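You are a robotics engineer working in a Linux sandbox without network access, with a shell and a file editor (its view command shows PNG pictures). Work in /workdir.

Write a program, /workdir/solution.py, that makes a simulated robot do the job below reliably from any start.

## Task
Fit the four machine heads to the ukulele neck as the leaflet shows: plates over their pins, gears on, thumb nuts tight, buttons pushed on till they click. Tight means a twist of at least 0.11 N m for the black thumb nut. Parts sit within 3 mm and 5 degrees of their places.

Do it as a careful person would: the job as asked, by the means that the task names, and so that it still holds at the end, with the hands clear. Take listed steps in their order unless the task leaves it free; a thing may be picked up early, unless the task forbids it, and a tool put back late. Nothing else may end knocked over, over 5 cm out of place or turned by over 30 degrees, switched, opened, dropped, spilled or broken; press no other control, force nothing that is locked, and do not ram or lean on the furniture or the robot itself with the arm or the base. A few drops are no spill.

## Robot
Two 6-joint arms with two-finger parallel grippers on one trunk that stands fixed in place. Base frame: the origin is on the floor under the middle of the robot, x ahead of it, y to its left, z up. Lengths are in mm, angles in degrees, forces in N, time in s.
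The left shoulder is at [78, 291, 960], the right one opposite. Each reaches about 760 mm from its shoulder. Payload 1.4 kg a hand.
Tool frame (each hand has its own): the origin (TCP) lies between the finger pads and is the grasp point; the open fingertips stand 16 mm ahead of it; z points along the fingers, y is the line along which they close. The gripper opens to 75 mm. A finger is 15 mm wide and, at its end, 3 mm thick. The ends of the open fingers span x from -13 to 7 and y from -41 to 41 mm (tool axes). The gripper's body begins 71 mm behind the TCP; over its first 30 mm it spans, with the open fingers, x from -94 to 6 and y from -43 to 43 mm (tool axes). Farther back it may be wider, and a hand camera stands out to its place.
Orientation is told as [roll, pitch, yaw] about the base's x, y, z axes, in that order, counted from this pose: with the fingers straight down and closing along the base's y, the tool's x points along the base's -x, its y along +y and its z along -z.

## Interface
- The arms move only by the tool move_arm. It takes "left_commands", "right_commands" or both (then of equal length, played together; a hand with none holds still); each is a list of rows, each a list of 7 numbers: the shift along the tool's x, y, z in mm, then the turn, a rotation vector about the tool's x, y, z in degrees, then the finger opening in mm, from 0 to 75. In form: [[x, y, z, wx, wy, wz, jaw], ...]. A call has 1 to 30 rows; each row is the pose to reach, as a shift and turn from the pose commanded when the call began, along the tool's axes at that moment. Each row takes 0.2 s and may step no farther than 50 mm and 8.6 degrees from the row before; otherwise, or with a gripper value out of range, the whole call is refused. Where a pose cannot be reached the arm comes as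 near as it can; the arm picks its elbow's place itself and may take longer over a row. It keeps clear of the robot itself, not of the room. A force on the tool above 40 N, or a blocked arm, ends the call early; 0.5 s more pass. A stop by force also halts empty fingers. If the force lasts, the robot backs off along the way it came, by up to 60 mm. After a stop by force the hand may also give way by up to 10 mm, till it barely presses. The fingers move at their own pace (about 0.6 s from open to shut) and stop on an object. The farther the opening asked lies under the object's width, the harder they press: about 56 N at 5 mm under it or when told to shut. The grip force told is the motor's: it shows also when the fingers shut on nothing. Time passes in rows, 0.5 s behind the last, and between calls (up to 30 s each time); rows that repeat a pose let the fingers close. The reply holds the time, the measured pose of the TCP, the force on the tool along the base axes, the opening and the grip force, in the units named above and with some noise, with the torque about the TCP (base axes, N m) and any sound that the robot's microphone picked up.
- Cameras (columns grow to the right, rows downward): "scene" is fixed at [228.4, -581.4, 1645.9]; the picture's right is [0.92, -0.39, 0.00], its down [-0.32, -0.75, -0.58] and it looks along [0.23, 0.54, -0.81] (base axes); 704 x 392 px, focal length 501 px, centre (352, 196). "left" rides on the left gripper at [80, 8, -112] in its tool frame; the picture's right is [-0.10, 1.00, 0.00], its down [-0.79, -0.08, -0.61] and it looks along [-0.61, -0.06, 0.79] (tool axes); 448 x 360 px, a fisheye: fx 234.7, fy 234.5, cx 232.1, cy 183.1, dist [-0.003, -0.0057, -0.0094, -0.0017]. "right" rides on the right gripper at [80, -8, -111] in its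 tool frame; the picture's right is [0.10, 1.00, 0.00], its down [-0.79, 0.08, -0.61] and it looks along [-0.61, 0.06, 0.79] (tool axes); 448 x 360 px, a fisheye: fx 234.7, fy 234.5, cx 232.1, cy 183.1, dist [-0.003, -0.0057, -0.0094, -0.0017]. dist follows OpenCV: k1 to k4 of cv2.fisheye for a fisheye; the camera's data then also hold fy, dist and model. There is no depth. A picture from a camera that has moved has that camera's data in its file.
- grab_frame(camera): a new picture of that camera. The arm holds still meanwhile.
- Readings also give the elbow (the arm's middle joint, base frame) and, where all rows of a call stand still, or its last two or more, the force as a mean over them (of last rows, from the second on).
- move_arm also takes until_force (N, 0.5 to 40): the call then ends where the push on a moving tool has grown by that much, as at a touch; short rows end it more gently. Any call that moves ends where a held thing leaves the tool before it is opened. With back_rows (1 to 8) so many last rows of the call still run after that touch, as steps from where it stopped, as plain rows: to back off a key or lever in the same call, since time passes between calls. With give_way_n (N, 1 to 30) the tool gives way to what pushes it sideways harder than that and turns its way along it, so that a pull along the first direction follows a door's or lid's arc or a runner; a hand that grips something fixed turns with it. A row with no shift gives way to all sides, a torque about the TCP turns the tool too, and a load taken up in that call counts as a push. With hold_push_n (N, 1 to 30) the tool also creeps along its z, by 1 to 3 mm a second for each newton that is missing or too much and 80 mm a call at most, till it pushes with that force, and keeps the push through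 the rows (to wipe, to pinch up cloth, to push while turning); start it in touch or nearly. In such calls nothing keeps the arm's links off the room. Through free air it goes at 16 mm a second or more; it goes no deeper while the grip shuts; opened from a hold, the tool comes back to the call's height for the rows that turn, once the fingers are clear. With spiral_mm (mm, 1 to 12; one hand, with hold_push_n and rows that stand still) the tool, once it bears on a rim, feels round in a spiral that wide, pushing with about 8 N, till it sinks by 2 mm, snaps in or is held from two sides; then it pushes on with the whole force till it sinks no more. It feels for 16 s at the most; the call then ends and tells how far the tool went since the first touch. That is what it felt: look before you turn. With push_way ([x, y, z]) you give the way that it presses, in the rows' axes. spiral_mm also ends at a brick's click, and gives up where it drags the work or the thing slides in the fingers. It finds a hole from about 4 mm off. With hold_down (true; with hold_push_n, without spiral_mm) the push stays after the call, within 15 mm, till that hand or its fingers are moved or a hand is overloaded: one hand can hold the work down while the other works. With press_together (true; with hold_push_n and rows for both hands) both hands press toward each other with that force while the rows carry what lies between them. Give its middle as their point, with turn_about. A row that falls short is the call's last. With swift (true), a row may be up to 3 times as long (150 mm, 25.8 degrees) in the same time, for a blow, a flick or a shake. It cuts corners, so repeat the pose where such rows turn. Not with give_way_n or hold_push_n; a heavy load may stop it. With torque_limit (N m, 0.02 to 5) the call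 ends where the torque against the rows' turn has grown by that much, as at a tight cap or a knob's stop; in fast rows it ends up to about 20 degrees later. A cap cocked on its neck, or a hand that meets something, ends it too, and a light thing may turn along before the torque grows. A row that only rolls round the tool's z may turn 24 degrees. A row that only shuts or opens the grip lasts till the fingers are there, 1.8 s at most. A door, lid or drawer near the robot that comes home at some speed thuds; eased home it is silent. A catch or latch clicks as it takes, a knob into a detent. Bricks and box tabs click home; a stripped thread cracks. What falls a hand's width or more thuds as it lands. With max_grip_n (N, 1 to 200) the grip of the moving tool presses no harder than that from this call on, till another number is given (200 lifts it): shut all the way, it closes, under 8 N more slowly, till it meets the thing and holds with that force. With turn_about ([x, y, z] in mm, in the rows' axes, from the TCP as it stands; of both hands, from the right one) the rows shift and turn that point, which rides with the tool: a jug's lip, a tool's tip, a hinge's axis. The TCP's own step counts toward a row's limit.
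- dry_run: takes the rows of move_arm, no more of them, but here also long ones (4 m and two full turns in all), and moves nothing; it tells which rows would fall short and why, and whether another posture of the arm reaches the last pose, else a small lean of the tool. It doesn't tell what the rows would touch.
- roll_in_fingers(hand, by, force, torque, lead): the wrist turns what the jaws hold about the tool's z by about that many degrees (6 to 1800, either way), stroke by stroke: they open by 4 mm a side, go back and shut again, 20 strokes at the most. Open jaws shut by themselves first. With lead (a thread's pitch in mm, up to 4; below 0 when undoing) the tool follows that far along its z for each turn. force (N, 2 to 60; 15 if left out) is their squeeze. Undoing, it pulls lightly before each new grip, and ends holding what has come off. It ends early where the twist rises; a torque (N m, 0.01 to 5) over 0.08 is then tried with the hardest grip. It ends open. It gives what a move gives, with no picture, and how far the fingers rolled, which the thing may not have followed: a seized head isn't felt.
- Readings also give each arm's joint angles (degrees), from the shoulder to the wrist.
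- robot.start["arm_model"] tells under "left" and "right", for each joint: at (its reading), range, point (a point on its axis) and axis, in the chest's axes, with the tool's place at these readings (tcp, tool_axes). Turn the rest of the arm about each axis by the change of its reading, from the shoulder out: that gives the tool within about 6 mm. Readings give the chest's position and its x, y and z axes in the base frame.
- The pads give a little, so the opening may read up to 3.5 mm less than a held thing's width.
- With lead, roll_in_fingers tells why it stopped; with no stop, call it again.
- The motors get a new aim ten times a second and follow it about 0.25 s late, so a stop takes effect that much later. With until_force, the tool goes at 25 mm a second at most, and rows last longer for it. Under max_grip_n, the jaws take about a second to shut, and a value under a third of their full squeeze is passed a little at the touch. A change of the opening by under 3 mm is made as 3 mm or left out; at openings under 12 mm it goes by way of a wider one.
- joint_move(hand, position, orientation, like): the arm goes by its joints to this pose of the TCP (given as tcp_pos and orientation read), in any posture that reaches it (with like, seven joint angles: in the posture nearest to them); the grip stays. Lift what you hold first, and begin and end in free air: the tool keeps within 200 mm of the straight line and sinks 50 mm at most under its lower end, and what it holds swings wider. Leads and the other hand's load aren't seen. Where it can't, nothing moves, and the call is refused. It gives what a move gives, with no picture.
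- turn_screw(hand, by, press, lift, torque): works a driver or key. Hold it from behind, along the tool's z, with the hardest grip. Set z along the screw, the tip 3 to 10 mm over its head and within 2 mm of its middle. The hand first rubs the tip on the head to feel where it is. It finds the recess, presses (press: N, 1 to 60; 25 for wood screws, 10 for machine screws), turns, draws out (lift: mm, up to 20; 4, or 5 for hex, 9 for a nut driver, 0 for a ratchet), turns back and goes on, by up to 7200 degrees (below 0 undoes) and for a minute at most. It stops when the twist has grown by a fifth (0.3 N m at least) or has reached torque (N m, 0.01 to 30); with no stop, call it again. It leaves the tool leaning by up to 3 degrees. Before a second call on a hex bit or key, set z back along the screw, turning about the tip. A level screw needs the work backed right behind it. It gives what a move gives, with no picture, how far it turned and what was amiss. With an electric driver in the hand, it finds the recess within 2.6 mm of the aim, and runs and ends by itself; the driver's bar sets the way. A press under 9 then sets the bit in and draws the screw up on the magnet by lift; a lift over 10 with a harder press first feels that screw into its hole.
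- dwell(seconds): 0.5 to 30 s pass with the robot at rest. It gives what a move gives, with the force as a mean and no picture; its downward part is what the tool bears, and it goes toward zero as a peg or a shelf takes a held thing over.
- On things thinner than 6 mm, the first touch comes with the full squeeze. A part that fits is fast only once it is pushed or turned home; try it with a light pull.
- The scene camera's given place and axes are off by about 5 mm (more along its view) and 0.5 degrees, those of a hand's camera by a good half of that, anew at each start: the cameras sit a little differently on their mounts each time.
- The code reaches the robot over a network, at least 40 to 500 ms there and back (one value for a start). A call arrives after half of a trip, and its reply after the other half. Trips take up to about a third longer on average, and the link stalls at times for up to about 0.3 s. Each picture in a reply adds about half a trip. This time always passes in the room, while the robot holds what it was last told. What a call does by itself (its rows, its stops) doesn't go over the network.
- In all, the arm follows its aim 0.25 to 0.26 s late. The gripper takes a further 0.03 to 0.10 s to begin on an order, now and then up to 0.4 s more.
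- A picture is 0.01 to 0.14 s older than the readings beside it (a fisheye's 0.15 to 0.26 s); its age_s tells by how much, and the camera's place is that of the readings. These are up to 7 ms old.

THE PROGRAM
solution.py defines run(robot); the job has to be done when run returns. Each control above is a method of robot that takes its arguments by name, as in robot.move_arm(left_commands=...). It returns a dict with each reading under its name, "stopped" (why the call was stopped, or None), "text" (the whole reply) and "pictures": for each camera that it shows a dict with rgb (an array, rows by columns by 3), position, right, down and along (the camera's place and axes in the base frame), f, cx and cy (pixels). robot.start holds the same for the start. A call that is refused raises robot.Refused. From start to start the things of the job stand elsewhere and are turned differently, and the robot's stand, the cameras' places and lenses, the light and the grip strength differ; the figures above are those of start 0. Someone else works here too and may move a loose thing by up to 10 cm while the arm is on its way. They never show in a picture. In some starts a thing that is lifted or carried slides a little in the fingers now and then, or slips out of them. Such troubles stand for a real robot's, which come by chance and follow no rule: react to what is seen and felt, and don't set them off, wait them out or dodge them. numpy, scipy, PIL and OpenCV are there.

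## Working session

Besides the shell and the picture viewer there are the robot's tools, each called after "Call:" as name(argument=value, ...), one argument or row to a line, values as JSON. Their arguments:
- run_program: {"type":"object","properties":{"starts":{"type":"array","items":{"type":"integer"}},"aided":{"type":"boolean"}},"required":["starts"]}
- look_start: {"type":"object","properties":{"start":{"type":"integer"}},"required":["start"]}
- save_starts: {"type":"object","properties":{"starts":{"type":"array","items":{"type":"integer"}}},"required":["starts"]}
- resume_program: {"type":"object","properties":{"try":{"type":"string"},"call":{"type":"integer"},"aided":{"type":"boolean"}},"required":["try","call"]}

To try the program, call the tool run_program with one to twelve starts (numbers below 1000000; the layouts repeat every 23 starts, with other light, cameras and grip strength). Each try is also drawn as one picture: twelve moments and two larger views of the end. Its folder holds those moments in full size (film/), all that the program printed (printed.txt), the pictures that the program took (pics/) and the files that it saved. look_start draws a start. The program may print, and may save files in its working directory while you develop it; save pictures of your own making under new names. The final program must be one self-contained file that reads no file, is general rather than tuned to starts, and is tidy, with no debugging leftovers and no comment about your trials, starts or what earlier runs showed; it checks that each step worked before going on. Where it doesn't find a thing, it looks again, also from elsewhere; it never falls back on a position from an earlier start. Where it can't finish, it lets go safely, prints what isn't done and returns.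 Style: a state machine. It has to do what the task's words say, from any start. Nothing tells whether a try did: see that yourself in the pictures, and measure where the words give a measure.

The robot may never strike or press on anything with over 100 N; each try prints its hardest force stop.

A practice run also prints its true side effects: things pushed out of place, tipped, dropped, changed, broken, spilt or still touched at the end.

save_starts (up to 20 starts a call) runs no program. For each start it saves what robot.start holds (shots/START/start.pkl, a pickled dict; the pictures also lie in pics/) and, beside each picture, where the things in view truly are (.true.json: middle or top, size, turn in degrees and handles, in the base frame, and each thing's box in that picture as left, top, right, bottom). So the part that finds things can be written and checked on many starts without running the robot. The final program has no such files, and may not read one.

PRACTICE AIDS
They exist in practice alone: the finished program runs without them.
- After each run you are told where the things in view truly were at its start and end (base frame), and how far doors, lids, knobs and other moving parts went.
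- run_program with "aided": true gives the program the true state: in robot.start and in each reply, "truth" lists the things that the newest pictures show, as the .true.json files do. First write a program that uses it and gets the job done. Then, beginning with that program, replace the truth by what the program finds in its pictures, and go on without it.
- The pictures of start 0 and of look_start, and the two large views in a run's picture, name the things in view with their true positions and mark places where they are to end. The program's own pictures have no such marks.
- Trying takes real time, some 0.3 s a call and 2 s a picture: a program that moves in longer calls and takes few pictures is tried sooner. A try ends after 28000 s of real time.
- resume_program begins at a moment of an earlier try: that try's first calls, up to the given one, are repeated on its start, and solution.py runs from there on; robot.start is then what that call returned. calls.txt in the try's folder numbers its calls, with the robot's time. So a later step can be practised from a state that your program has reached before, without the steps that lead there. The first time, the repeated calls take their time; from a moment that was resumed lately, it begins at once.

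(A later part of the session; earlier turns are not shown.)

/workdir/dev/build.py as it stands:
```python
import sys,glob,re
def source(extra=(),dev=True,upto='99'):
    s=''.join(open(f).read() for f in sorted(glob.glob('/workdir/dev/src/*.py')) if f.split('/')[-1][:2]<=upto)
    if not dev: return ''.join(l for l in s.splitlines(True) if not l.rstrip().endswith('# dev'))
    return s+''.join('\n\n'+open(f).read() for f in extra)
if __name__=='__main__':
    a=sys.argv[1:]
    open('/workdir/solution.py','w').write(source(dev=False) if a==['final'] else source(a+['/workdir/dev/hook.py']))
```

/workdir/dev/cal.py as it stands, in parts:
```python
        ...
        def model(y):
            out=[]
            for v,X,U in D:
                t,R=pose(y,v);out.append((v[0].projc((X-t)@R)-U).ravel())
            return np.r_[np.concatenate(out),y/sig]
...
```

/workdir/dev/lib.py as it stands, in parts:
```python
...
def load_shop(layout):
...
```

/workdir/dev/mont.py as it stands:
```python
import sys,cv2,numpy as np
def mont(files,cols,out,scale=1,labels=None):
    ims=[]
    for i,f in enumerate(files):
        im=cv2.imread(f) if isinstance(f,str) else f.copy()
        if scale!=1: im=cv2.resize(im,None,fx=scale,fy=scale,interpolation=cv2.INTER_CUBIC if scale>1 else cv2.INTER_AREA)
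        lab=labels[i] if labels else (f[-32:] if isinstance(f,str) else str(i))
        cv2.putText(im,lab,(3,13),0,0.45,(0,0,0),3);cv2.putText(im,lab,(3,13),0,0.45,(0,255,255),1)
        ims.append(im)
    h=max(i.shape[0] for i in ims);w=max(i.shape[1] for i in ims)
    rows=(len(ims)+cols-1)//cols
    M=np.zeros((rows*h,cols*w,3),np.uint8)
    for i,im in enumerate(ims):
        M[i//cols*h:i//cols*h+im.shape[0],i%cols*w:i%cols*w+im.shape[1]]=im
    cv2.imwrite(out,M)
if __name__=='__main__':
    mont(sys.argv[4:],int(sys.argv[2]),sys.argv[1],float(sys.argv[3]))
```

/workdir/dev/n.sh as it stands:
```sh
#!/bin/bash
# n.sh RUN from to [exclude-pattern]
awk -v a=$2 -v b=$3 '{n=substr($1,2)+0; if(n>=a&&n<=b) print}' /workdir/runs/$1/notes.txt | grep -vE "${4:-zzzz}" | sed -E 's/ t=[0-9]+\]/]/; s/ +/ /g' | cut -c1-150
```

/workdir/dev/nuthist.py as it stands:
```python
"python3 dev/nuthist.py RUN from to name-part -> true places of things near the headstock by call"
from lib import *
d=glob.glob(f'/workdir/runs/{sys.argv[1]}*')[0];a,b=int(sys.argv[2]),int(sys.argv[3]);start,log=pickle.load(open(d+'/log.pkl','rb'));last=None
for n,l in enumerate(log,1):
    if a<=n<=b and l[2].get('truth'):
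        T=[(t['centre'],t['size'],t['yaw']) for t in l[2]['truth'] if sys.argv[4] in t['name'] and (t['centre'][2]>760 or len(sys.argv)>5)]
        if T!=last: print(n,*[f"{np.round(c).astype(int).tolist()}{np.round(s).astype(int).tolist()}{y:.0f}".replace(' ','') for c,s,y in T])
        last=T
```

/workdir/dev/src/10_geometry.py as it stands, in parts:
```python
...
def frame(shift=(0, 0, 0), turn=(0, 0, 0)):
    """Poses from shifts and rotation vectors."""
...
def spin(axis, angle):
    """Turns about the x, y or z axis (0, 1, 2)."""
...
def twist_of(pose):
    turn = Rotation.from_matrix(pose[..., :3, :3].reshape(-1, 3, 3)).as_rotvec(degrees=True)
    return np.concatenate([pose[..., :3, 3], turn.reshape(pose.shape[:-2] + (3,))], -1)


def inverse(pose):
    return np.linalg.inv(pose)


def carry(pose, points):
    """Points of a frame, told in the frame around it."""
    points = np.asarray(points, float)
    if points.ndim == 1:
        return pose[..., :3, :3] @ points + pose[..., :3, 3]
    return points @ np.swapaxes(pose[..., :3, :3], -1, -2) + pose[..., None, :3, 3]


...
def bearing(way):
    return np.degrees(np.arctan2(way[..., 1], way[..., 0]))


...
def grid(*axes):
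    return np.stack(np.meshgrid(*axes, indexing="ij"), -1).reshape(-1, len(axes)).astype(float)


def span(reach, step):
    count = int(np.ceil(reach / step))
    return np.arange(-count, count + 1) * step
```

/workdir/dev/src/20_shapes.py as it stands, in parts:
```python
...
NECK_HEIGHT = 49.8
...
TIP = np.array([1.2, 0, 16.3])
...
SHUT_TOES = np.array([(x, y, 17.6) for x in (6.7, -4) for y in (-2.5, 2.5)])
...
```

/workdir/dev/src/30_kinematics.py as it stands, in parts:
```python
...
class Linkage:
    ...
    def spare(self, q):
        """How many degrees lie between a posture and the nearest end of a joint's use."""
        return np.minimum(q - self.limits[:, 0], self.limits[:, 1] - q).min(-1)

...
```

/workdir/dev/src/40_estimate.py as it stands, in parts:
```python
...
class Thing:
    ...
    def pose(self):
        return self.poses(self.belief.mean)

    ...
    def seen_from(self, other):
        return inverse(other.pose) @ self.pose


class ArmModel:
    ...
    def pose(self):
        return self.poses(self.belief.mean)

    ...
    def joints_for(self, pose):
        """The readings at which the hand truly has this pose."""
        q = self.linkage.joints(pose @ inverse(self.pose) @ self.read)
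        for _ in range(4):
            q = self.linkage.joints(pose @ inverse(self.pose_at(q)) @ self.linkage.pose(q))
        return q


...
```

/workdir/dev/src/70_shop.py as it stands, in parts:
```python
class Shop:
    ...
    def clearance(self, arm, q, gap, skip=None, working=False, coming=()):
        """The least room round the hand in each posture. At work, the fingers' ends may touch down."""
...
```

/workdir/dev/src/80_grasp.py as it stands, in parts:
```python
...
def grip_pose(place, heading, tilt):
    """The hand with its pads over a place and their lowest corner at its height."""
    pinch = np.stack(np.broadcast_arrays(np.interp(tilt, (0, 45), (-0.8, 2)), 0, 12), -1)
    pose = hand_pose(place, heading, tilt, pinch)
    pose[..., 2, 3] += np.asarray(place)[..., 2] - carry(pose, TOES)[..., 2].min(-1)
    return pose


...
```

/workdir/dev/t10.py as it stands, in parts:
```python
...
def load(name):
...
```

```bash
cd /workdir && grep -n -E "PLAN|TROUBLE|SLIDE|FOUND|poke|slid" runs/031_start43/notes.txt | cut -c1-220; tail -qn2 out/mock/*.txt | grep -o -E "(All four.*|Not done.*|Error.*)" | sort | uniq -c
```

```text
35:[72 t=226] FOUND ('plate', 0.85, 371.0, -129.0)
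39:[80 t=259] FOUND ('plate', 0.86, 371.0, -128.0)
47:[99 t=320] FOUND ('plate', 0.82, 385.0, -337.0) ('plate', 0.77, 466.0, -195.0) ('plate', 0.75, 352.0, -243.0) ('plate', 0.71, 372.0, -127.0)
53:[99 t=320] PLAN button aside [470.79 -83.34 750.64] left 180.0 -15.0 False 21.53 8.88 [321.    -9.   746.19] 0 0
71:[115 t=390] PLAN gear aside [593.33  37.29 750.6 ] left 30.0 26.0 False 13.93 13.93 nip -10.0 4.0
77:[125 t=426] FOUND ('gear', 0.87, 639.0, 84.0) ('gear', 0.83, 594.0, 35.0)
80:[125 t=426] PLAN gear aside [594.22  35.25 751.73] left 30.0 26.0 False 14.2 14.2 nip -10.0 4.0
96:[140 t=470] PLAN plate 0 [ 384.91 -337.05  754.09] right 0.0 15.0 True 7.83 2.72 [510.32 -11.58 797.93] 0 0
127:[162 t=525] PLAN plate 1 [ 352.18 -243.44  752.6 ] right 0.0 10.0 True 6.31 2.3 [508.83 -79.08 796.46] 0 0
161:[187 t=579] PLAN plate 2 [ 371.99 -126.58  751.53] right 0.0 10.0 False 20.34 2.3 [377.13 -55.22 745.38] 0 0
175:[202 t=619] PLAN plate 2 [370.1  -67.71 751.01] left 180.0 30.0 True 11.74 3.97 [555.12 -11.01 794.88] 0 0
212:[229 t=682] PLAN plate 3 [ 465.86 -195.32  751.18] right 0.0 40.0 False 24.19 5.59 [355.78 117.87 745.03] 0 0
229:[245 t=730] PLAN plate 3 [344.81 124.22 750.94] right 180.0 20.0 True 9.54 3.57 [554.88 -77.26 794.91] 0 0
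245:[260 t=770] TROUBLE the part has shifted too far in the fingers
253:[268 t=794] PLAN plate 3 [ 402.62 -112.94  751.19] right 180.0 25.0 True 10.12 3.85 [555.15 -78.06 795.12] 0 0
290:[292 t=848] PLAN gear 0 [377.3  185.65 748.73] left 45.0 25.0 True 7.89 3.55 [510.28  -8.53 796.87] 0 0
324:[316 t=905] PLAN gear 1 [638.61  83.63 746.77] left 345.0 35.0 True 11.85 4.63 [509.39 -76.48 794.98] 0 0
363:[339 t=964] PLAN gear 2 [468.54 174.99 746.28] left 30.0 35.0 True 12.07 4.38 [556.35  -9.57 794.49] 0 0
397:[361 t=1024] PLAN gear 3 [747.53  84.56 746.3 ] left 0.0 -30.0 True inf inf [555.48 -78.28 794.55] 0 0
398:[361 t=1024] SLIDE 19.73 [-67.61  18.12   0.  ] [0. 0. 0.]
399:[361 t=1024] STATE slide_out
402:[366 t=1053] poke [-0.56  0.08  6.19] [0. 0. 0.] [-1.7  0.   3.7]
403:[367 t=1057] slid [-69.61  20.75  -0.  ] [-67.61  18.12   0.  ] [ 3.6 -0.2  1.8]
406:[374 t=1076] poke [-0.54 -0.13  4.7 ] [0. 0. 0.] [-0.3  0.6  2.3]
407:[375 t=1079] slid [-53.95  13.27  -0.  ] [-52.18  10.41  -0.  ] [2.6 0.1 2. ]
410:[382 t=1097] poke [-2.05  1.07  4.72] [0. 0. 0.] [-0.6  0.5  2.7]
411:[383 t=1100] slid [-46.8   11.65  -0.  ] [-46.21   8.85  -0.  ] [4.7 0.1 0.5]
414:[386 t=1104] TROUBLE the brass gear has not come along
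420:[396 t=1130] FOUND ('gear', 0.79, 729.0, 88.0)
423:[396 t=1130] PLAN gear 3 [729.47  88.07 746.54] left 352.5 50.0 False 22.55 22.55 nip -10.0 -9.0
432:[404 t=1159] TROUBLE the fingers did not close on the brass gear
438:[412 t=1179] FOUND ('gear', 0.9, 736.0, 84.0) ('gear', 0.76, 508.0, -52.0)
441:[412 t=1179] PLAN gear 3 [736.5   84.2  746.43] left 0.0 -30.0 True inf inf [554.97 -77.85 794.7 ] 0 0
442:[412 t=1179] SLIDE 18.97 [-48.3   12.94   0.  ] [0. 0. 0.]
443:[412 t=1179] STATE slide_out
446:[417 t=1213] poke [-0.57  2.08  5.04] [0. 0. 0.] [ 1.1 -0.1  3.3]
447:[418 t=1216] slid [-48.27  11.25  -0.  ] [-48.3   12.94   0.  ] [ 2.2 -1.4  3.7]
452:[421 t=1220] PLAN gear 3 [688.65  96.19 746.28] left 345.0 45.0 True 20.28 6.75 [554.94 -77.88 794.56] 0 0
489:[441 t=1270] PLAN nut 0 [ 400.4 -193.   747.3] right 0.0 20.0 True 6.43 3.13 [509.84  -9.21 802.56] 0 0
711:[547 t=1568] PLAN nut 1 [315.22  61.12 747.13] right 30.0 10.0 True 5.51 2.3 [509.05 -77.37 802.49] 0 0
939:[652 t=1866] PLAN nut 2 [550.36  75.29 747.81] left 285.0 35.0 True 10.16 5.55 [555.7  -10.15 803.19] 0 0
1222:[789 t=2261] PLAN nut 3 [765.58 130.62 747.39] left 0.0 -30.0 True inf inf [554.78 -78.36 802.85] 0 0
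1223:[789 t=2261] SLIDE 32.2 [-67.61  18.12   0.  ] [11.59 -3.11 -2.  ]
1224:[789 t=2261] STATE slide_out
1231:[800 t=2308] FOUND ('nut', 1.0, 805.0, 88.0)
1234:[800 t=2308] PLAN nut 3 [804.75  87.7  747.35] left 0.0 -30.0 True inf inf [554.77 -78.38 802.81] 0 0
1235:[800 t=2308] SLIDE inf None None
1236:[800 t=2308] TROUBLE no hand can take the thumb nut
1240:[807 t=2339] FOUND ('nut', 0.95, 808.0, 88.0)
1243:[807 t=2339] PLAN nut 3 [808.44  88.45 747.32] left 0.0 -30.0 True inf inf [554.77 -78.4  802.79] 0 0
1244:[807 t=2339] SLIDE inf None None
1245:[807 t=2339] TROUBLE no hand can take the thumb nut
1250:[814 t=2370] FOUND ('nut', 1.0, 803.0, 87.0)
1253:[814 t=2370] PLAN nut 3 [803.46  87.37 747.3 ] left 0.0 -30.0 True inf inf [554.76 -78.41 802.77] 0 0
1254:[814 t=2370] SLIDE inf None None
1255:[814 t=2370] TROUBLE no hand can take the thumb nut
1260:[821 t=2400] FOUND ('nut', 0.97, 804.0, 89.0)
1263:[821 t=2400] PLAN nut 3 [392.11 287.22 747.26] left 30.0 40.0 True 10.05 4.85 [554.76 -78.41 802.73] 0 0
1268:[829 t=2423] FOUND
1269:[833 t=2436] FOUND
1272:[833 t=2436] PLAN nut 3 [803.7   89.11 747.41] left 0.0 -30.0 True inf inf [554.73 -78.37 802.88] 0 0
1273:[833 t=2436] SLIDE inf None None
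1274:[833 t=2436] TROUBLE no hand can take the thumb nut
1281:[841 t=2470] FOUND ('nut', 0.98, 805.0, 89.0)
1284:[841 t=2470] PLAN nut 3 [805.25  88.6  747.37] left 0.0 -30.0 True inf inf [554.72 -78.37 802.84] 0 0
1285:[841 t=2470] SLIDE inf None None
1286:[841 t=2470] TROUBLE no hand can take the thumb nut
1291:[847 t=2496] FOUND ('nut', 1.0, 804.0, 88.0) ('nut', 0.83, 508.0, -37.0)
1294:[847 t=2496] PLAN button 0 [482.19 115.21 746.81] left 0.0 15.0 True 5.89 2.72 [465.53 -25.67 794.73] 0 0
1331:[870 t=2562] PLAN button 1 [320.25  -9.12 746.85] right 0.0 10.0 True 4.6 2.3 [464.92 -93.64 794.82] 0 0
1371:[895 t=2630] PLAN button 2 [408.61   9.5  746.95] right 0.0 15.0 False 22.05 4.57 [321.   -9.  742.5] 0 0
1388:[909 t=2667] PLAN button 2 [320.28 -10.96 747.06] left 180.0 40.0 True 10.77 4.8 [599.19   6.14 794.97] 0 0
     22 All four machine heads are fitted.
      1 Not done: thumb nut 4, tuning button 4
```

```bash
cd /workdir && bash dev/n.sh 031_start28 56 122 "zzz" | head -60; python3 dev/nuthist.py 031_start28 1 130 "thumb nut" 1 | cut -c1-200 | tail -30
```

```text
[56] see neck ok sup 0.96 n 73 sur 1.1 [-1.68 1.94 0.51 0.08 0. -0.02]
[56] leaflet [101.95 -80.02 -49.8 0. -0. 2. ] 342.75867
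[56] SURVEYED ('gear', 1.0, 339.0, -221.0) ('nut', 1.0, 462.0, 131.0) ('nut', 1.0, 549.0, 245.0) ('button', 1.0, 402.0, 131.0) ('button', 1.0, 436.0, 
[56] STATE choose
[56] STATE make_room
[56] STATE choose
[56] STATE approach
[56] PLAN nut aside [608.12 -60.14 740.27] right 7.5 26.0 False 22.89 22.89 nip 10.0 4.0
[59] see neck ok sup 0.86 n 125 sur 1.2 [-0.65 0.14 0.98 0.06 0.04 -0.11]
[59] STATE find_again
[61] see neck ok sup 0.96 n 213 sur 1.6 [0.44 0.61 0.3 0.16 0.03 0.22]
[63] see neck ok sup 0.85 n 211 sur 2.0 [ 1.02 1.69 -0.45 0.1 -0.11 0.12]
[65] see neck ok sup 0.95 n 210 sur 1.1 [ 0.68 0.31 0.36 0.08 0.08 -0.14]
[67] see neck ok sup 0.94 n 147 sur 1.3 [-1.13 -0.28 -0.12 0.09 0.29 -0.15]
[70] see neck ok sup 0.83 n 152 sur 0.6 [ 0.59 -0.52 0.55 -0.07 -0.11 -0. ]
[73] see neck ok sup 0.94 n 110 sur 0.6 [-0.43 -0.21 -0.55 0.03 0.09 -0.08]
[73] FOUND ('nut', 0.93, 607.0, -57.0)
[73] STATE choose
[73] STATE approach
[73] PLAN nut aside [606.81 -57.29 742.26] right 0.0 26.0 False 24.6 24.6 nip 10.0 7.0
[76] see neck ok sup 0.83 n 118 sur 1.0 [-0.19 0.7 0.58 -0.05 -0.1 0.05]
[76] STATE pick
[78] see neck ok sup 0.54 n 111 sur 2.5 [-0.7 0.13 0.48 -0.02 -0.15 0.03]
[79] touch -1.86
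[80] pick off [ 0.49 0.65 0.55 -0.12 -0.02 -0.06]
[81] gap 0.0 42.3
[81] TROUBLE the fingers did not close on the thumb nut
[81] STATE recover
[83] STATE find_again
[85] see neck ok sup 0.97 n 213 sur 1.4 [ 0.46 0.66 0.03 0.12 -0. 0.16]
[87] see neck ok sup 0.90 n 212 sur 1.4 [ 0.83 0.57 -0.27 0.01 -0.1 0.08]
[89] see neck ok sup 0.96 n 210 sur 0.7 [ 0.15 0.54 0.29 -0.02 -0.05 -0.02]
[91] see neck ok sup 0.97 n 148 sur 1.3 [-1.14 -0.16 0.01 0.06 0.2 -0.11]
[94] see neck ok sup 0.79 n 153 sur 0.7 [ 0.58 -0.28 -0.04 0.08 -0.07 -0.11]
[97] see neck ok sup 0.88 n 110 sur 0.6 [-0.14 -0.07 -0.37 -0.01 0.03 0.08]
[97] FOUND
[101] see neck ok sup 0.75 n 40 sur 2.6 [-2.76 3.97 -3.05 0.49 0.43 -0.04]
[103] see neck ok sup 0.71 n 102 sur 0.7 [-0.41 -1.01 0.78 -0.1 -0.02 -0.05]
[105] see neck ok sup 0.76 n 142 sur 0.8 [ 0.76 -0.6 0.52 -0.01 -0.03 0.05]
[105] FOUND ('nut', 1.0, 591.0, -46.0)
[105] STATE choose
[105] STATE approach
[105] PLAN nut aside [590.59 -46.23 750.09] left 0.0 -30.0 True inf inf [561.55 -72.25 800.89] 0 0
[105] SLIDE 109.21 [ 0. 130. 0.] [4.45 4.45 0. ]
[105] STATE slide_out
[107] see neck ok sup 0.48 n 168 sur 1.8 [ 0.31 1.84 1.47 -0.03 0.29 -0.25]
[107] STATE find_again
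[110] see neck ok sup 0.97 n 214 sur 1.0 [-0.04 0.76 -0. 0.02 -0.03 0.22]
[112] see neck ok sup 0.89 n 212 sur 0.9 [ 0.1 0.65 -0.21 0.02 0.03 0.04]
[114] see neck ok sup 0.96 n 210 sur 1.2 [ 0.06 0.49 0.49 -0.09 -0.04 -0.02]
[116] see neck ok sup 0.78 n 152 sur 0.9 [ 0.84 -0.66 0.14 0.03 -0.07 -0.13]
[119] see neck ok sup 0.94 n 145 sur 0.7 [-0.31 0.08 0.37 0.04 0.08 -0.05]
[122] see neck ok sup 0.96 n 68 sur 1.0 [-1.21 0.2 -0.2 -0.01 0.13 -0.04]
[122] FOUND ('nut', 0.67, 596.0, -56.0)
[122] STATE choose
[122] STATE approach
[122] PLAN plate 0 [ 356.02 -351.7 747.71] right 0.0 20.0 True 8.57 3.13 [515.13 -4.82 791.46] 0 0
1 [558,242,745][18,18,10]-59 [469,130,745][18,18,10]45 [613,-60,745][18,18,10]-105 [608,138,745][18,18,10]107
81 [558,242,745][18,18,10]-59 [469,130,745][18,18,10]45 [599,-55,745][18,18,10]-30 [608,138,745][18,18,10]107
```

```bash
cd /workdir && bash dev/n.sh 031_start43 785 802 "zzz" | head -30; python3 dev/nuthist.py 031_start43 780 810 "thumb nut" 1 | cut -c1-200; bash dev/n.sh 031_start43 360 425 "zzz" | head -70; python3 dev/nuthist.py 031_start43 360 425 "gear" 1 | sed -E 's/\[5[0-9]+,-?[0-9]+,79[0-9]\][^ ]*//g' | cut -c1-200
```

```text
[785] TIGHTEN [-0.14 0.14 0.32] 16.6 2.15 None
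[786] TIGHTEN [-0.08 0.07 0.27] 16.6 1.91 None
[789] see neck ok sup 0.89 n 127 sur 1.3 [-1.18 -0.02 -0.44 -0.09 0.2 0. ]
[789] see gear ok sup 0.88 n 26 sur 0.5 [-0.02 0.06 0.12 -0.01 -0.05 -0. ]
[789] see gear NO sup 0.65 n 31 sur 1.1 [-0.15 0. 0.18 -0.01 0.02 -0.06]
[789] see gear NO sup 0.64 n 28 sur 0.5 [ 0. 0.05 -0.07 -0.02 -0.02 -0.01]
[789] see gear ok sup 0.72 n 69 sur 0.3 [-0.02 0.07 0.02 -0.01 0.01 0. ]
[789] see nut ok sup 0.96 n 27 sur 0.4 [ 0.04 -0.05 -0.05 -0.06 0.01 0.02]
[789] see plate ok sup 0.83 n 119 sur 2.3 [ 0.28 -1.08 0.15 0.13 0.02 0.04]
[789] HEIGHT -0.68 2268 skew 1.0 [ 0.28 -0.91 0.12 0.09 0.03 0.06]
[789] STATE choose
[789] STATE approach
[789] PLAN nut 3 [765.58 130.62 747.39] left 0.0 -30.0 True inf inf [554.78 -78.36 802.85] 0 0
[789] SLIDE 32.2 [-67.61 18.12 0. ] [11.59 -3.11 -2. ]
[789] STATE slide_out
[793] see nut NO sup 0.00 n 43 sur 0.0 [ 0. 0. 0. -0. -0. -0.]
[793] confirm nut 0.0 0.0 [-5.1 -3.4 0. 0. 0. -0. ] True
[793] STATE find_again
[796] see neck ok sup 0.76 n 115 sur 0.3 [ 0.06 -0.01 0.05 0.01 -0.06 -0.06]
[798] see neck ok sup 0.72 n 69 sur 1.1 [-1.25 -0.88 -0.29 -0. 0.11 -0.13]
[800] see neck NO sup 0.93 n 29 sur 0.5 [ 0.34 0.65 -0.24 0.05 0. 0.07]
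[800] FOUND ('nut', 1.0, 805.0, 88.0)
[800] STATE choose
[800] STATE approach
[800] PLAN nut 3 [804.75 87.7 747.35] left 0.0 -30.0 True inf inf [554.77 -78.38 802.81] 0 0
[800] SLIDE inf None None
[800] TROUBLE no hand can take the thumb nut
[800] STATE recover
[800] STATE find_again
780 [568,-6,806][18,18,10]-27 [522,-74,806][18,18,10]45 [522,-6,806][18,18,10]-99 [816,94,745][18,18,10]165
782 [568,-6,806][18,18,10]-28 [522,-74,806][18,18,10]45 [522,-6,806][18,18,10]-99 [816,94,745][18,18,10]165
783 [568,-6,806][18,18,10]-30 [522,-74,806][18,18,10]45 [522,-6,806][18,18,10]-99 [816,94,745][18,18,10]165
784 [568,-6,806][18,18,10]-33 [522,-74,806][18,18,10]45 [522,-6,806][18,18,10]-99 [816,94,745][18,18,10]165
785 [568,-6,806][18,18,10]-34 [522,-74,806][18,18,10]45 [522,-6,806][18,18,10]-99 [816,94,745][18,18,10]165
[360] STATE check
[361] see neck ok sup 0.68 n 172 sur 0.8 [-0.44 -0.43 0.1 -0.07 0.07 -0.02]
[361] see gear ok sup 0.85 n 52 sur 0.5 [ 0.04 -0.11 -0.06 0.11 -0.07 -0. ]
[361] see gear ok sup 0.78 n 37 sur 0.8 [-0.09 -0.03 -0.22 0.08 -0.08 -0.02]
[361] see gear ok sup 0.88 n 49 sur 1.0 [-0.3 0.08 0.2 -0.15 -0.05 -0.01]
[361] AFTER gear [-0.26 0.1 0.13 -0.13 -0.06 0. ]
[361] STATE accept
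[361] STATE choose
[361] STATE approach
[361] PLAN gear 3 [747.53 84.56 746.3 ] left 0.0 -30.0 True inf inf [555.48 -78.28 794.55] 0 0
[361] SLIDE 19.73 [-67.61 18.12 0. ] [0. 0. 0.]
[361] STATE slide_out
[363] see gear ok sup 0.98 n 59 sur 1.4 [ 3.06 -2.22 -0.89 0.05 0.1 -0.07]
[363] confirm gear 0.82 0.5 [-0.15 0.99 0. 0. 0. -0. ] True
[366] poke [-0.56 0.08 6.19] [0. 0. 0.] [-1.7 0. 3.7]
[367] slid [-69.61 20.75 -0. ] [-67.61 18.12 0. ] [ 3.6 -0.2 1.8]
[370] see gear* ok sup 0.91 n 56 sur 5.4 [ 56.04 -13.78 2.3 -0.08 -0.35 -0.04]
[370] confirm gear 0.91 0.65 [-0.37 0.41 0. 0. 0. -0. ] True
[374] poke [-0.54 -0.13 4.7 ] [0. 0. 0.] [-0.3 0.6 2.3]
[375] slid [-53.95 13.27 -0. ] [-52.18 10.41 -0. ] [2.6 0.1 2. ]
[378] see gear* ok sup 0.90 n 58 sur 4.7 [ 49.34 -12.75 0.53 -0.03 -0.06 -0.03]
[378] confirm gear 0.71 0.49 [0.13 0.22 0. 0. 0. 0. ] True
[382] poke [-2.05 1.07 4.72] [0. 0. 0.] [-0.6 0.5 2.7]
[383] slid [-46.8 11.65 -0. ] [-46.21 8.85 -0. ] [4.7 0.1 0.5]
[386] see gear NO sup 0.88 n 59 sur 7.7 [46.52 -9.63 2.84 -0.07 -0.38 -0.07]
[386] confirm gear 0.0 0.0 [-5.1 -5.1 0. 0. 0. 0. ] True
[386] TROUBLE the brass gear has not come along
[386] STATE recover
[388] STATE find_again
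[391] see neck ok sup 0.76 n 132 sur 1.3 [-1.8 -0.64 -0.52 0.03 0.08 -0.26]
[393] see neck ok sup 0.74 n 95 sur 0.4 [ 0.05 0.4 -0.44 0.06 0.02 0.02]
[396] see neck NO sup 0.78 n 9 sur 0.7 [-1.14 -0.54 -0.19 -0.02 0.12 -0.1 ]
[396] FOUND ('gear', 0.79, 729.0, 88.0)
[396] STATE choose
[396] STATE approach
[396] PLAN gear 3 [729.47 88.07 746.54] left 352.5 50.0 False 22.55 22.55 nip -10.0 -9.0
[399] see gear ok sup 0.81 n 62 sur 0.6 [ 0.6 0.83 -0.86 0.06 0.08 0.02]
[399] confirm gear 0.68 0.48 [-1.27 0.11 0. 0. 0. 0. ] True
[399] STATE pick
[401] see gear NO sup 0.43 n 65 sur 3.8 [ 1.06 -0.03 -4.01 0.11 0.46 0. ]
[401] see gear ok sup 0.43 n 65 sur 3.8 [ 1.06 -0.03 -4.01 0.11 0.46 0. ]
[402] touch 1.24
[403] pick off [-2.78 0.07 -1.37 0.22 -0.19 0.01]
[404] gap 0.0 35.9
[404] TROUBLE the fingers did not close on the brass gear
[404] STATE recover
[406] STATE find_again
[408] see neck ok sup 0.73 n 141 sur 0.5 [-0.33 -0.43 0.37 -0.07 -0.01 -0.08]
[410] see neck NO sup 0.92 n 26 sur 0.2 [-0.26 0.12 -0.14 0.02 0.03 -0.02]
[412] see neck ok sup 0.81 n 94 sur 1.0 [ 0.2 1.18 -0.93 0.1 0.07 0.11]
[412] FOUND ('gear', 0.9, 736.0, 84.0) ('gear', 0.76, 508.0, -52.0)
[412] STATE choose
[412] STATE approach
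[412] PLAN gear 3 [736.5 84.2 746.43] left 0.0 -30.0 True inf inf [554.97 -77.85 794.7 ] 0 0
[412] SLIDE 18.97 [-48.3 12.94 0. ] [0. 0. 0.]
[412] STATE slide_out
[414] see gear ok sup 0.92 n 63 sur 1.0 [ 0.13 -0.03 -1.6 0. 0.22 0.02]
[414] confirm gear 0.57 0.37 [-0.03 1.39 0. 0. 0. 0. ] True
[417] poke [-0.57 2.08 5.04] [0. 0. 0.] [ 1.1 -0.1 3.3]
[418] slid [-48.27 11.25 -0. ] [-48.3 12.94 0. ] [ 2.2 -1.4 3.7]
[421] see gear ok sup 1.00 n 65 sur 1.5 [-0.45 -1.47 -2.32 0.03 0.33 -0. ]
[421] confirm gear 0.8 0.51 [0.23 1.09 0. 0. 0. 0. ] True
[421] STATE choose
[421] STATE approach
[421] PLAN gear 3 [688.65 96.19 746.28] left 345.0 45.0 True 20.28 6.75 [554.94 -77.88 794.56] 0 0
[424] see gear ok sup 0.92 n 66 sur 0.7 [-0.05 0.73 -0.81 0.05 0.06 0.04]
[424] confirm gear 0.71 0.45 [-1.15 -0.21 0. 0. 0. 0. ] True
[424] STATE pick
360  [758,90,744][24,23,8]-164  
366  [757,90,744][24,23,8]-164  
367  [747,93,744][24,23,8]-170  
374  [746,93,744][24,23,8]-170  
375  [741,94,744][24,23,8]-171  
404  [747,91,744][24,23,8]-170  
418  [698,102,744][24,23,8]-170  
```

```bash
cd /workdir && python3 - <<'EOF'
import pickle,glob,numpy as np
for run in ('031_start43','031_start28','031_start35','031_start54'):
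    start,log=pickle.load(open(f'runs/{run}/log.pkl','rb'))
    last={}
    print(run, [k for k in start['truth'][0]])
    for n,l in enumerate(log,1):
        for t in l[2].get('truth') or []:
            c=np.array(t['centre'])
            if run.endswith('43') and 'nut' in t['name'] and c[0]>700:
                k=tuple(c)
                if k not in last: last[k]=n;print(n,t['name'],c,t['yaw'],l[0],l[2].get('t'),l[2].get('left_tcp_pos'))
EOF
cat dev/slides.py
```

```text
031_start43 ['name', 'centre', 'size', 'yaw', 'tilt', 'foot_top_z']
1 black thumb nut [775. 136. 745.] 170.0 move_arm 3.9 [308.6, 322.1, 1008.8]
371 black thumb nut [816.  94. 745.] 165.0 move_arm 1067.8 [740.3, 106.4, 788.8]
031_start28 ['name', 'centre', 'size', 'yaw', 'tilt', 'foot_top_z']
031_start35 ['name', 'centre', 'size', 'yaw', 'tilt', 'foot_top_z']
031_start54 ['name', 'centre', 'size', 'yaw', 'tilt', 'foot_top_z']
"python3 dev/slides.py RUN -> pokes with the truth of the nearest nut/gear before and after"
from lib import *
import re
d=glob.glob(f'/workdir/runs/{sys.argv[1]}*')[0];start,log=pickle.load(open(d+'/log.pkl','rb'))
def T(n,p):
    c=[t for t in (log[min(n,len(log))-1][2].get('truth') or []) if 'nut' in t['name'] or 'gear' in t['name']]
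    if not c: return None
    t=min(c,key=lambda t:np.linalg.norm(np.array(t['centre'][:2])-p[:2]));return np.round(t['centre']).astype(int).tolist()
p=np.zeros(3)
for l in open(d+'/notes.txt'):
    m=re.match(r'\[(\d+) t=\d+\] (.*)',l)
    if not m: continue
    n,s=int(m[1]),re.sub(' +',' ',m[2])
    if s.startswith(('PLAN','X slide')): p=np.array(re.search(r'\[([^\]]*)\]',s)[1].split(),float)
    if s.startswith(('PLAN','X ','SLIDE','poke','slid','TROUBLE','confirm','FOUND','gap','set down')):
        t=T(n,p) if s.startswith(('poke','slid','set down','TROUBLE')) else ''
        if t: p=np.array(t,float)
        print(n,s[:125],t)
```

```bash
cd /workdir && cat dev/src/30_kinematics.py && cat > dev/t13.py <<'EOF'
"least tilt against reach"
from lib import *
shop=load_shop(5);arm=shop.arms[0]
print(arm.linkage.limits, arm.linkage.foot)
for d in (500,540,580,620,660,680,700,720,740,760):
    place=arm.linkage.foot+(d,0,0);place[2]=shop.bench.pose[2,3]+2
    tilts=np.arange(0,85,1.)
    q=arm.model.joints_for(grip_pose(place,0,tilts));sp=arm.linkage.spare(q)
    print(d,[(tilts[sp>s].min() if (sp>s).any() else None) for s in (4.5,2,0)], q[np.argmax(sp>2)].round())
EOF
python3 dev/t13.py; grep -n -A32 "class ArmModel" dev/src/40_estimate.py | head -90
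```

```text
# ---------------------------------------------------------------------------------- kinematics

JOINTS = [0, 1, 3, 4, 5, 6]


class Linkage:
    """One arm's kinematics as its motors see it, for any number of postures at once."""

    def __init__(self, start, side):
        model = start["arm_model"][side]
        at, axes = np.array(model["at"])[JOINTS], np.array(model["axis"])[JOINTS]
        base, shoulder, elbow, wrist, bend, _ = np.array(model["point"])[JOINTS]
        centre = bend + axes[4] * ((wrist - bend) @ axes[4])
        self.limits = np.array(model["range"], float)[JOINTS]
        self.limits[0] = np.sort(self.limits[0] * np.sign(axes[0, 2]))
        self.foot = np.array([*base[:2], shoulder[2] + start["chest position"][2]])
        self.offset = np.linalg.norm((shoulder - base)[:2])
        self.upper, self.fore = np.linalg.norm(elbow - shoulder), np.linalg.norm(wrist - elbow)
        self.crook = np.degrees(np.arccos((wrist - elbow)[2] / self.fore)) - at[1] - at[2]
        self.limits[2, 0] = 8 - self.crook
        self.drop = np.linalg.norm(centre - wrist)
        self.tool = np.array(model["tool_axes"]) @ (model["tcp"] - centre)

    def links(self, q):
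        """The frames at the elbow, the wrist and the TCP."""
        q = np.moveaxis(np.asarray(q, float), -1, 0)
        elbow = frame(self.foot) @ spin(2, q[0]) @ flat(self.offset, 0) @ spin(1, q[1]) @ flat(0, 0, self.upper)
        wrist = elbow @ spin(1, q[2] + self.crook) @ flat(0, 0, self.fore) @ spin(1, q[3] - self.crook)
        return elbow, wrist, wrist @ flat(0, 0, self.drop) @ spin(0, q[4] - 90) @ spin(2, q[5]) @ frame(self.tool)

    def pose(self, q):
        return self.links(q)[-1]

    def joints(self, pose):
        """The posture for a pose; out of reach, the elbow's angle falls below its straight value."""
        centre = carry(pose, -self.tool) - self.foot
        swing = bearing(centre)
        local = spin(2, -swing) @ pose
        pitch = np.arctan2(local[..., 0, 2], local[..., 2, 2]) % (2 * np.pi)
        bend = -np.degrees(np.arcsin(np.clip(local[..., 1, 2], -1, 1)))
        roll = np.degrees(np.arctan2(local[..., 1, 0], local[..., 1, 1]))
        out = np.hypot(centre[..., 0], centre[..., 1]) - self.offset - self.drop * np.sin(pitch)
        up = centre[..., 2] - self.drop * np.cos(pitch)
        cosine = (out ** 2 + up ** 2 - self.upper ** 2 - self.fore ** 2) / (2 * self.upper * self.fore)
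        knee = np.arccos(np.clip(cosine, -1, 1))
        lift = np.arctan2(out, up) - np.arctan2(self.fore * np.sin(knee), self.upper + self.fore * np.cos(knee))
        lift, knee = np.degrees(lift), np.degrees(knee) - self.crook - 100 * np.maximum(cosine - 1, 0)
        return np.stack([swing, lift, knee, np.degrees(pitch) - lift - knee, bend + 90, roll], -1)

    def spare(self, q):
        """How many degrees lie between a posture and the nearest end of a joint's use."""
        return np.minimum(q - self.limits[:, 0], self.limits[:, 1] - q).min(-1)

    def jacobian(self, q, point=(0, 0, 0)):
        """Motion of a point of the tool (mm) and turn (degrees) in base axes, per degree of each joint."""
        poses = self.pose(q + np.vstack([np.zeros(6), 0.01 * np.eye(6)])) @ frame(point)
        moves = twist_of(inverse(poses[0]) @ poses[1:]) / 0.01
        return np.vstack([poses[0, :3, :3] @ moves[:, :3].T, poses[0, :3, :3] @ moves[:, 3:].T])

    def leverage(self, q):
        """How far the hand's weight hangs out from each joint, in units of 300 mm."""
        elbow, wrist, tool = self.links(q)
        weight = carry(tool, (-self.tool[0], 0, -110))
        out = np.stack([np.cos(np.radians(q[..., 0])), np.sin(np.radians(q[..., 0])), 0 * q[..., 0]], -1)
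        levers = [((weight - origin) * out).sum(-1) for origin in (self.foot, elbow[..., :3, 3], wrist[..., :3, 3])]
        sideways = -100 * np.sin(np.radians(q[..., 4] - 90))
        return np.stack([0 * sideways, *levers, sideways, 0 * sideways], -1) / 300
[[-173.    148.  ]
 [ -88.    118.  ]
 [  21.75  175.  ]
 [ -88.     88.  ]
 [   2.    178.  ]
 [-118.    118.  ]] [ 60. 300. 960.]
500 [np.float64(3.0), np.float64(2.0), np.float64(2.0)] [-0. 80. 24. 71. 90.  1.]
540 [np.float64(12.0), np.float64(12.0), np.float64(12.0)] [-0. 76. 30. 58. 90.  1.]
580 [np.float64(21.0), np.float64(21.0), np.float64(21.0)] [-0. 77. 29. 49. 90.  1.]
620 [np.float64(31.0), np.float64(30.0), np.float64(30.0)] [-0. 80. 26. 40. 90.  1.]
660 [np.float64(41.0), np.float64(40.0), np.float64(40.0)] [-0. 82. 26. 28. 90.  1.]
680 [np.float64(46.0), np.float64(46.0), np.float64(45.0)] [-0. 82. 29. 19. 90.  1.]
700 [np.float64(52.0), np.float64(52.0), np.float64(51.0)] [-0. 84. 29. 11. 90.  1.]
720 [np.float64(59.0), np.float64(58.0), np.float64(58.0)] [-0. 88. 25.  5. 90.  1.]
740 [np.float64(68.0), np.float64(67.0), np.float64(67.0)] [-0. 92. 25. -8. 90.  1.]
760 [None, None, None] [  -0.   87. -253.  343.   90.    1.]
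93:class ArmModel:
94-    """Where a hand and its camera truly are, given the motors' readings."""
95-
96-    DOUBTS = {
97-        "zero": [1.5, 2, 2, 2.5, 2.5, 2.5],
98-        "gain": [0.3, 0.3, 0.3, 0.3, 0.3, 0.3],
99-        "sag": [0, 0.6, 0.6, 1, 1, 0],
100-        "foot": [3, 3, 3, 0.3, 0.3, 0.3],
101-        "wrist": [3, 3, 3, 1, 1, 1],
102-        "camera": [2.5, 2.5, 2.5, 0.4, 0.4, 0.4],
103-        "drift": [0.08, 0.1, 0.1, 0.15, 0.15, 0.15],
104-        "play": [0.08, 0.03, 0.03, 0.06, 0.08, 0.12],
105-    }
106-    MIDDLE = np.array([0, 45, 80, 45, 90, 0])
107-    BENDING = 0.055
108-
109-    def __init__(self, belief, start, side):
110-        self.belief, self.side = belief, side
111-        self.linkage = Linkage(start, side)
112-        self.read = read_pose(start, side)
113-        self.q, self.lag = self.linkage.joints(self.read), np.zeros(6)
114-        self.mount = inverse(self.read) @ camera_pose(start["pictures"][side])
115-        self.forget()
116-
117-    def forget(self):
118-        for name, sigma in self.DOUBTS.items():
119-            self.belief.reset((self.side, name), np.array(sigma))
120-
121-    def note(self, reply, aim):
122-        """Take new readings. Links bend under a load; errors that no formula holds fade as the joints move."""
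123-        self.read = read_pose(reply, self.side)
124-        q = self.linkage.joints(self.read)
125-        self.lag = self.linkage.joints(aim) - q
```

```bash
cd /workdir && cat > dev/t14.py <<'EOF'
"how near behind the headstock the shut fingertip gets"
from lib import *
for L in map(int,sys.argv[1:]):
  shop=load_shop(L);print('L',L,shop.neck.pose[:3,3].round(),'leaflet',twist_of(shop.leaflet.seen_from(shop.neck)).round())
  shop.parts=[p for p in shop.parts if np.linalg.norm(carry(inverse(shop.neck.pose),p.middle)[:2]-(60,20))>25]
  options=grid(np.arange(-10,50,3),span(60,6),span(117,9))
  for arm in shop.arms:
    for y in (-10,5,30,60,90):
        out=None
        for x in range(48,80,2):
            place=carry(shop.neck.pose,(x,y,-NECK_HEIGHT+3))
            hands=spin(2,bearing(place-arm.linkage.foot))@spin(1,180-options[:,0])@spin(0,options[:,1])@spin(2,options[:,2])
            hands=frame(place)@hands@frame(-TIP)
            hands[:,2,3]+=place[2]-1-carry(hands,SHUT_TOES)[...,2].min(1)
            q=arm.model.joints_for(hands);ok=arm.linkage.spare(q)>3
            room=shop.clearance(arm,q[ok],0,None,True)
            if len(room) and room.max()>-1:
                k=room.argmax();h=inverse(shop.neck.pose)@hands[ok][k];out=(x,options[ok][k],room.max().round(1),(room>-1).sum(),'z',h[:3,2].round(2),'x',h[:3,0].round(2));break
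        print(arm.side,y,out)
EOF
timeout 560 python3 dev/t14.py 0 & timeout 560 python3 dev/t14.py 5 > /tmp/o5.txt; wait; cat /tmp/o5.txt
```

```text
L 0 [540.  17. 785.] leaflet [ 99. -59. -50.   0.  -0.   1.]
left -10 (66, array([ 35.,  24., -27.]), np.float64(0.1), np.int64(3), 'z', array([ 0.26, -0.61, -0.75]), 'x', array([-0.93,  0.04, -0.36]))
left 5 (64, array([ 32.,  24., -27.]), np.float64(-0.5), np.int64(2), 'z', array([ 0.24, -0.59, -0.77]), 'x', array([-0.95,  0.03, -0.32]))
left 30 (64, array([ 29.,  24., -27.]), np.float64(0.3), np.int64(2), 'z', array([ 0.22, -0.56, -0.8 ]), 'x', array([-0.96,  0.01, -0.27]))
left 60 (52, array([20., 42., 63.]), np.float64(-0.1), np.int64(4), 'z', array([-0.04, -0.71, -0.7 ]), 'x', array([ 0.06,  0.7 , -0.72]))
left 90 (48, array([32., 42.,  0.]), np.float64(9.4), np.int64(1272), 'z', array([ 0.13, -0.77, -0.63]), 'x', array([-0.79,  0.3 , -0.53]))
right -10 (68, array([ 35., -42., -63.]), np.float64(0.2), np.int64(1), 'z', array([ 0.06,  0.79, -0.61]), 'x', array([ 0.29, -0.6 , -0.75]))
right 5 (72, array([ 35., -36., -63.]), np.float64(-0.2), np.int64(3), 'z', array([ 0.12,  0.74, -0.66]), 'x', array([ 0.29, -0.66, -0.69]))
right 30 None
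right 60 None
right 90 None
L 5 [540. -41. 782.] leaflet [104. -77. -50.  -0.   0.   1.]
left -10 None
left 5 (74, array([ 47.,  30., -27.]), np.float64(0.2), np.int64(3), 'z', array([ 0.28, -0.76, -0.59]), 'x', array([-0.87,  0.07, -0.5 ]))
left 30 (68, array([ 41.,  30., -36.]), np.float64(-0.1), np.int64(2), 'z', array([ 0.25, -0.72, -0.65]), 'x', array([-0.95, -0.04, -0.31]))
left 60 (52, array([29., 42., 54.]), np.float64(-0.8), np.int64(1), 'z', array([ 0.  , -0.76, -0.65]), 'x', array([ 0.06,  0.65, -0.76]))
left 90 (48, array([35., 42.,  0.]), np.float64(9.6), np.int64(1032), 'z', array([ 0.1 , -0.79, -0.61]), 'x', array([-0.74,  0.35, -0.57]))
right -10 (78, array([ 29., -18.,  81.]), np.float64(-0.2), np.int64(18), 'z', array([ 0.3 ,  0.47, -0.83]), 'x', array([-0.64,  0.74,  0.19]))
right 5 (64, array([ 35., -30.,  27.]), np.float64(-0.4), np.int64(3), 'z', array([ 0.23,  0.67, -0.71]), 'x', array([-0.95, -0.02, -0.33]))
right 30 (70, array([ 32., -12.,  27.]), np.float64(-0.3), np.int64(1), 'z', array([ 0.36,  0.42, -0.83]), 'x', array([-0.92,  0.02, -0.39]))
right 60 None
right 90 None
```

```bash
cd /workdir && bash dev/n.sh 031_start28 341 404 "see (neck|gear)" | cut -c1-130; python3 dev/nuthist.py 031_start28 349 404 "thumb nut" | cut -c1-120 | tr '\n' ';'
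```

```text
[341] AFTER gear [-0.12 0.01 0. 0.07 -0.16 -0. ]
[341] STATE accept
[341] STATE choose
[341] STATE approach
[341] PLAN nut 0 [461.55 131.24 747.23] left 0.0 20.0 True 6.44 3.13 [514.86 -5.41 802.17] 0 0
[345] see nut ok sup 1.00 n 41 sur 0.6 [-1.27 -0.19 -0.2 -0.03 0.01 0.03]
[345] confirm nut 1.0 0.82 [ 0.05 -0. 0. 0. 0. -0. ] True
[345] STATE pick
[347] see nut ok sup 1.00 n 45 sur 0.8 [-0.01 -0.1 -0.31 -0.04 0.02 0.01]
[348] touch -0.75
[349] pick off [ 0.11 -0.86 0.24 0.02 0.01 0.08]
[350] gap 16.8 51.2
[352] see nut ok sup 1.00 n 25 sur 1.1 [ 0.8 -0.04 -0. 0.02 0.43 -0.01]
[352] STATE bring
[354] see nut ok sup 0.92 n 24 sur 1.3 [ 0.83 -0.29 0.11 -0.03 0.27 0. ]
[354] line up [ 0.62 -0.04 12.02 -0.1 0. 0.03]
[356] see nut ok sup 0.92 n 26 sur 1.0 [ 0.64 -0.07 -0.05 0.02 0.46 -0. ]
[356] line up [ 0.96 0.52 1.49 0.07 -0.03 -0.26]
[358] see nut ok sup 1.00 n 25 sur 1.2 [ 0.76 -0.05 -0.06 0.05 0.58 -0.01]
[358] line up [-0.46 -0.14 -4.32 -0.05 0.26 -0.15]
[360] see nut ok sup 1.00 n 25 sur 1.1 [ 0.68 -0.08 -0.07 0.1 0.52 -0. ]
[360] line up [-0.43 0.01 -4.46 0.02 0.22 -0. ]
[361] STATE put_on
[362] lower 11 0 [-0.48 1.7 6.52 -0.23 0.36 -0.52] [ 0.7 -1.5 0.7]
[363] lower 7 3 [-0.65 1.43 5.7 -0.61 0.27 -0.37] [-1.9 -0.1 2.4]
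[364] lower 9 0 [-0.51 -0.38 6.73 -0.28 0.15 0.04] [ 1. -0.6 0.2]
[365] lower 3.9 3 [-0.42 -0.61 5.85 -0.19 0.16 -0.02] [-0.3 0.2 4.3]
[366] lower 10 0 [-0.53 -0.2 6.54 -0.1 0.25 -0.19] [-0.3 1.1 -0.8]
[367] see nut ok sup 1.00 n 25 sur 1.2 [ 0.73 -0.06 -0.07 0.1 0.59 -0. ]
[368] lower 11 0 [-0.4 -1.99 6.87 0.14 0.42 0.46] [ 2. -0.6 -0.7]
[369] lower 7 3 [-0.2 -2.29 5.92 0.3 0.33 0.23] [0.2 0. 3.1]
[370] lower 9 0 [-0.35 0.56 6.51 0.16 -0.09 -0.21] [-1. -0.5 -0.7]
[371] lower 4.12 3 [-0.07 -0.08 5.9 -0.03 -0.29 -0.17] [ 0. -1. 3.9]
[372] lower 10 0 [-0.22 0.24 6.6 -0.02 0.42 -0.27] [-1. 0.6 -0.8]
[373] see nut ok sup 1.00 n 25 sur 1.2 [ 0.75 -0.07 -0.06 0.03 0.59 -0. ]
[374] lower 11 0 [-0.21 1.31 6.94 -0.31 0.26 -0.48] [ 1.1 -2.6 -0.5]
[375] lower 7 3 [-0.43 1.43 5.68 -0.51 0.17 -0.45] [-0.8 0.4 3.5]
[376] lower 9 0 [-0.31 -0.8 6.63 -0.07 0.25 0.01] [ 0.7 -0.5 0.6]
[377] lower 3.88 3 [-0.52 -0.6 5.65 0.02 0.27 0.04] [-1. 1.4 3.4]
[378] lower 10 0 [-0.28 -0.09 6.51 -0. 0.26 -0.26] [ 0.7 -0.7 -0.1]
[379] see nut ok sup 1.00 n 25 sur 1.3 [ 0.81 -0.03 -0.06 -0. 0.65 -0.01]
[380] lower 11 0 [-0.53 -2.17 6.81 0.11 0.3 0.37] [-0.6 1.6 -1.8]
[381] lower 7 3 [-0.33 -2.19 5.67 0.29 0.32 0.24] [-0.3 0.7 3.3]
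[382] lower 9 0 [-0.41 0.9 6.3 0.15 0.21 -0.19] [-0.7 1.1 -1.1]
[383] lower 3.87 3 [-0.17 0.79 5.38 -0.15 0.02 -0.29] [-1.6 1.8 3.6]
[384] lower 10 0 [-0.26 -0.45 6.41 -0.12 0.21 -0.09] [-0.4 -0.8 -0.6]
[385] see nut ok sup 1.00 n 24 sur 1.3 [ 0.83 -0.1 -0.03 0.03 0.58 -0.01]
[386] lower 11 0 [-0.13 1.66 6.5 -0.31 0.15 -0.57] [-1.7 0.2 -1.9]
[387] lower 7 3 [-0.3 1.68 5.65 -0.39 0.07 -0.4 ] [-1.1 -0.2 2.4]
[388] lower 9 0 [-0.2 -0.93 6.68 -0.25 -0.25 0.13] [0.4 0. 0.1]
[389] lower 3.85 3 [-0.25 -1.01 5.57 -0.08 -0.35 0. ] [-1.4 1. 2.5]
[390] lower 10 0 [-0.36 0.2 6.25 0.01 0.06 -0.16] [-0.6 -0.3 -2. ]
[391] see nut ok sup 1.00 n 25 sur 1.3 [ 0.88 -0.03 -0.03 -0.05 0.64 -0.01]
[392] lower 11 0 [-0.35 -2.05 6.88 0.14 0.29 0.27] [-1. 1.5 -1.9]
[393] lower 7 3 [-0.28 -2.18 5.94 0.23 0.21 0.31] [-1. 0.5 2. ]
[394] lower 9 0 [-0. -0.44 6.71 0.1 0.6 -0.22] [-0.7 0.5 -1. ]
[395] lower 4.14 3 [-0.18 -0.53 5.71 -0. 0.52 -0.26] [-0.2 0.6 3.3]
[396] lower 10 0 [-0.38 0.33 6.42 0. 0.1 -0.05] [-1.2 0.8 -1.3]
[397] see nut ok sup 1.00 n 25 sur 1.3 [ 0.89 -0.05 -0.03 -0.04 0.65 -0.01]
[398] lower 11 0 [ 0.14 1.34 6.76 -0.22 -0.01 -0.46] [-0.3 -1.3 -1.1]
[399] lower 7 3 [-0.02 1.21 5.82 -0.41 -0.09 -0.53] [-2.5 0.5 1.8]
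[400] lower 9 0 [-0.06 0.1 6.22 -0.38 -0.18 -0.23] [-1.8 0.4 -1.1]
[401] lower 4.02 3 [ 0.05 -0.27 5.82 -0.3 -0.61 -0.29] [-1. 0.5 3. ]
[402] lower 10 0 [-0.13 -0.18 6.67 -0.18 0.12 -0.14] [-1.2 0.2 -1.6]
[403] see nut ok sup 1.00 n 25 sur 1.3 [ 0.88 -0.04 -0.04 -0.04 0.65 -0.01]
[403] TROUBLE the thumb nut misses its post
[403] STATE recover
[403] STATE put_back
349;351 [467,130,775][18,18,10]44;353 [523,-7,828][18,18,10]15;355 [524,-7,818][18,18,10]15;357 [522,-6,812][18,18,10]15;368 [522,-6,812][18,18,10]16;370 [522,-6,812][18,18,10]15;376 [522,-6,812][18,18,10]16;378 [522,-6,812][18,18,10]15;380 [522,-6,812][18,18,10]16;382 [522,-6,812][18,18,10]15;384 [522,-6,812][18,18,10]16;386 [522,-6,812][18,18,10]15;388 [522,-6,812][18,18,10]16;
```

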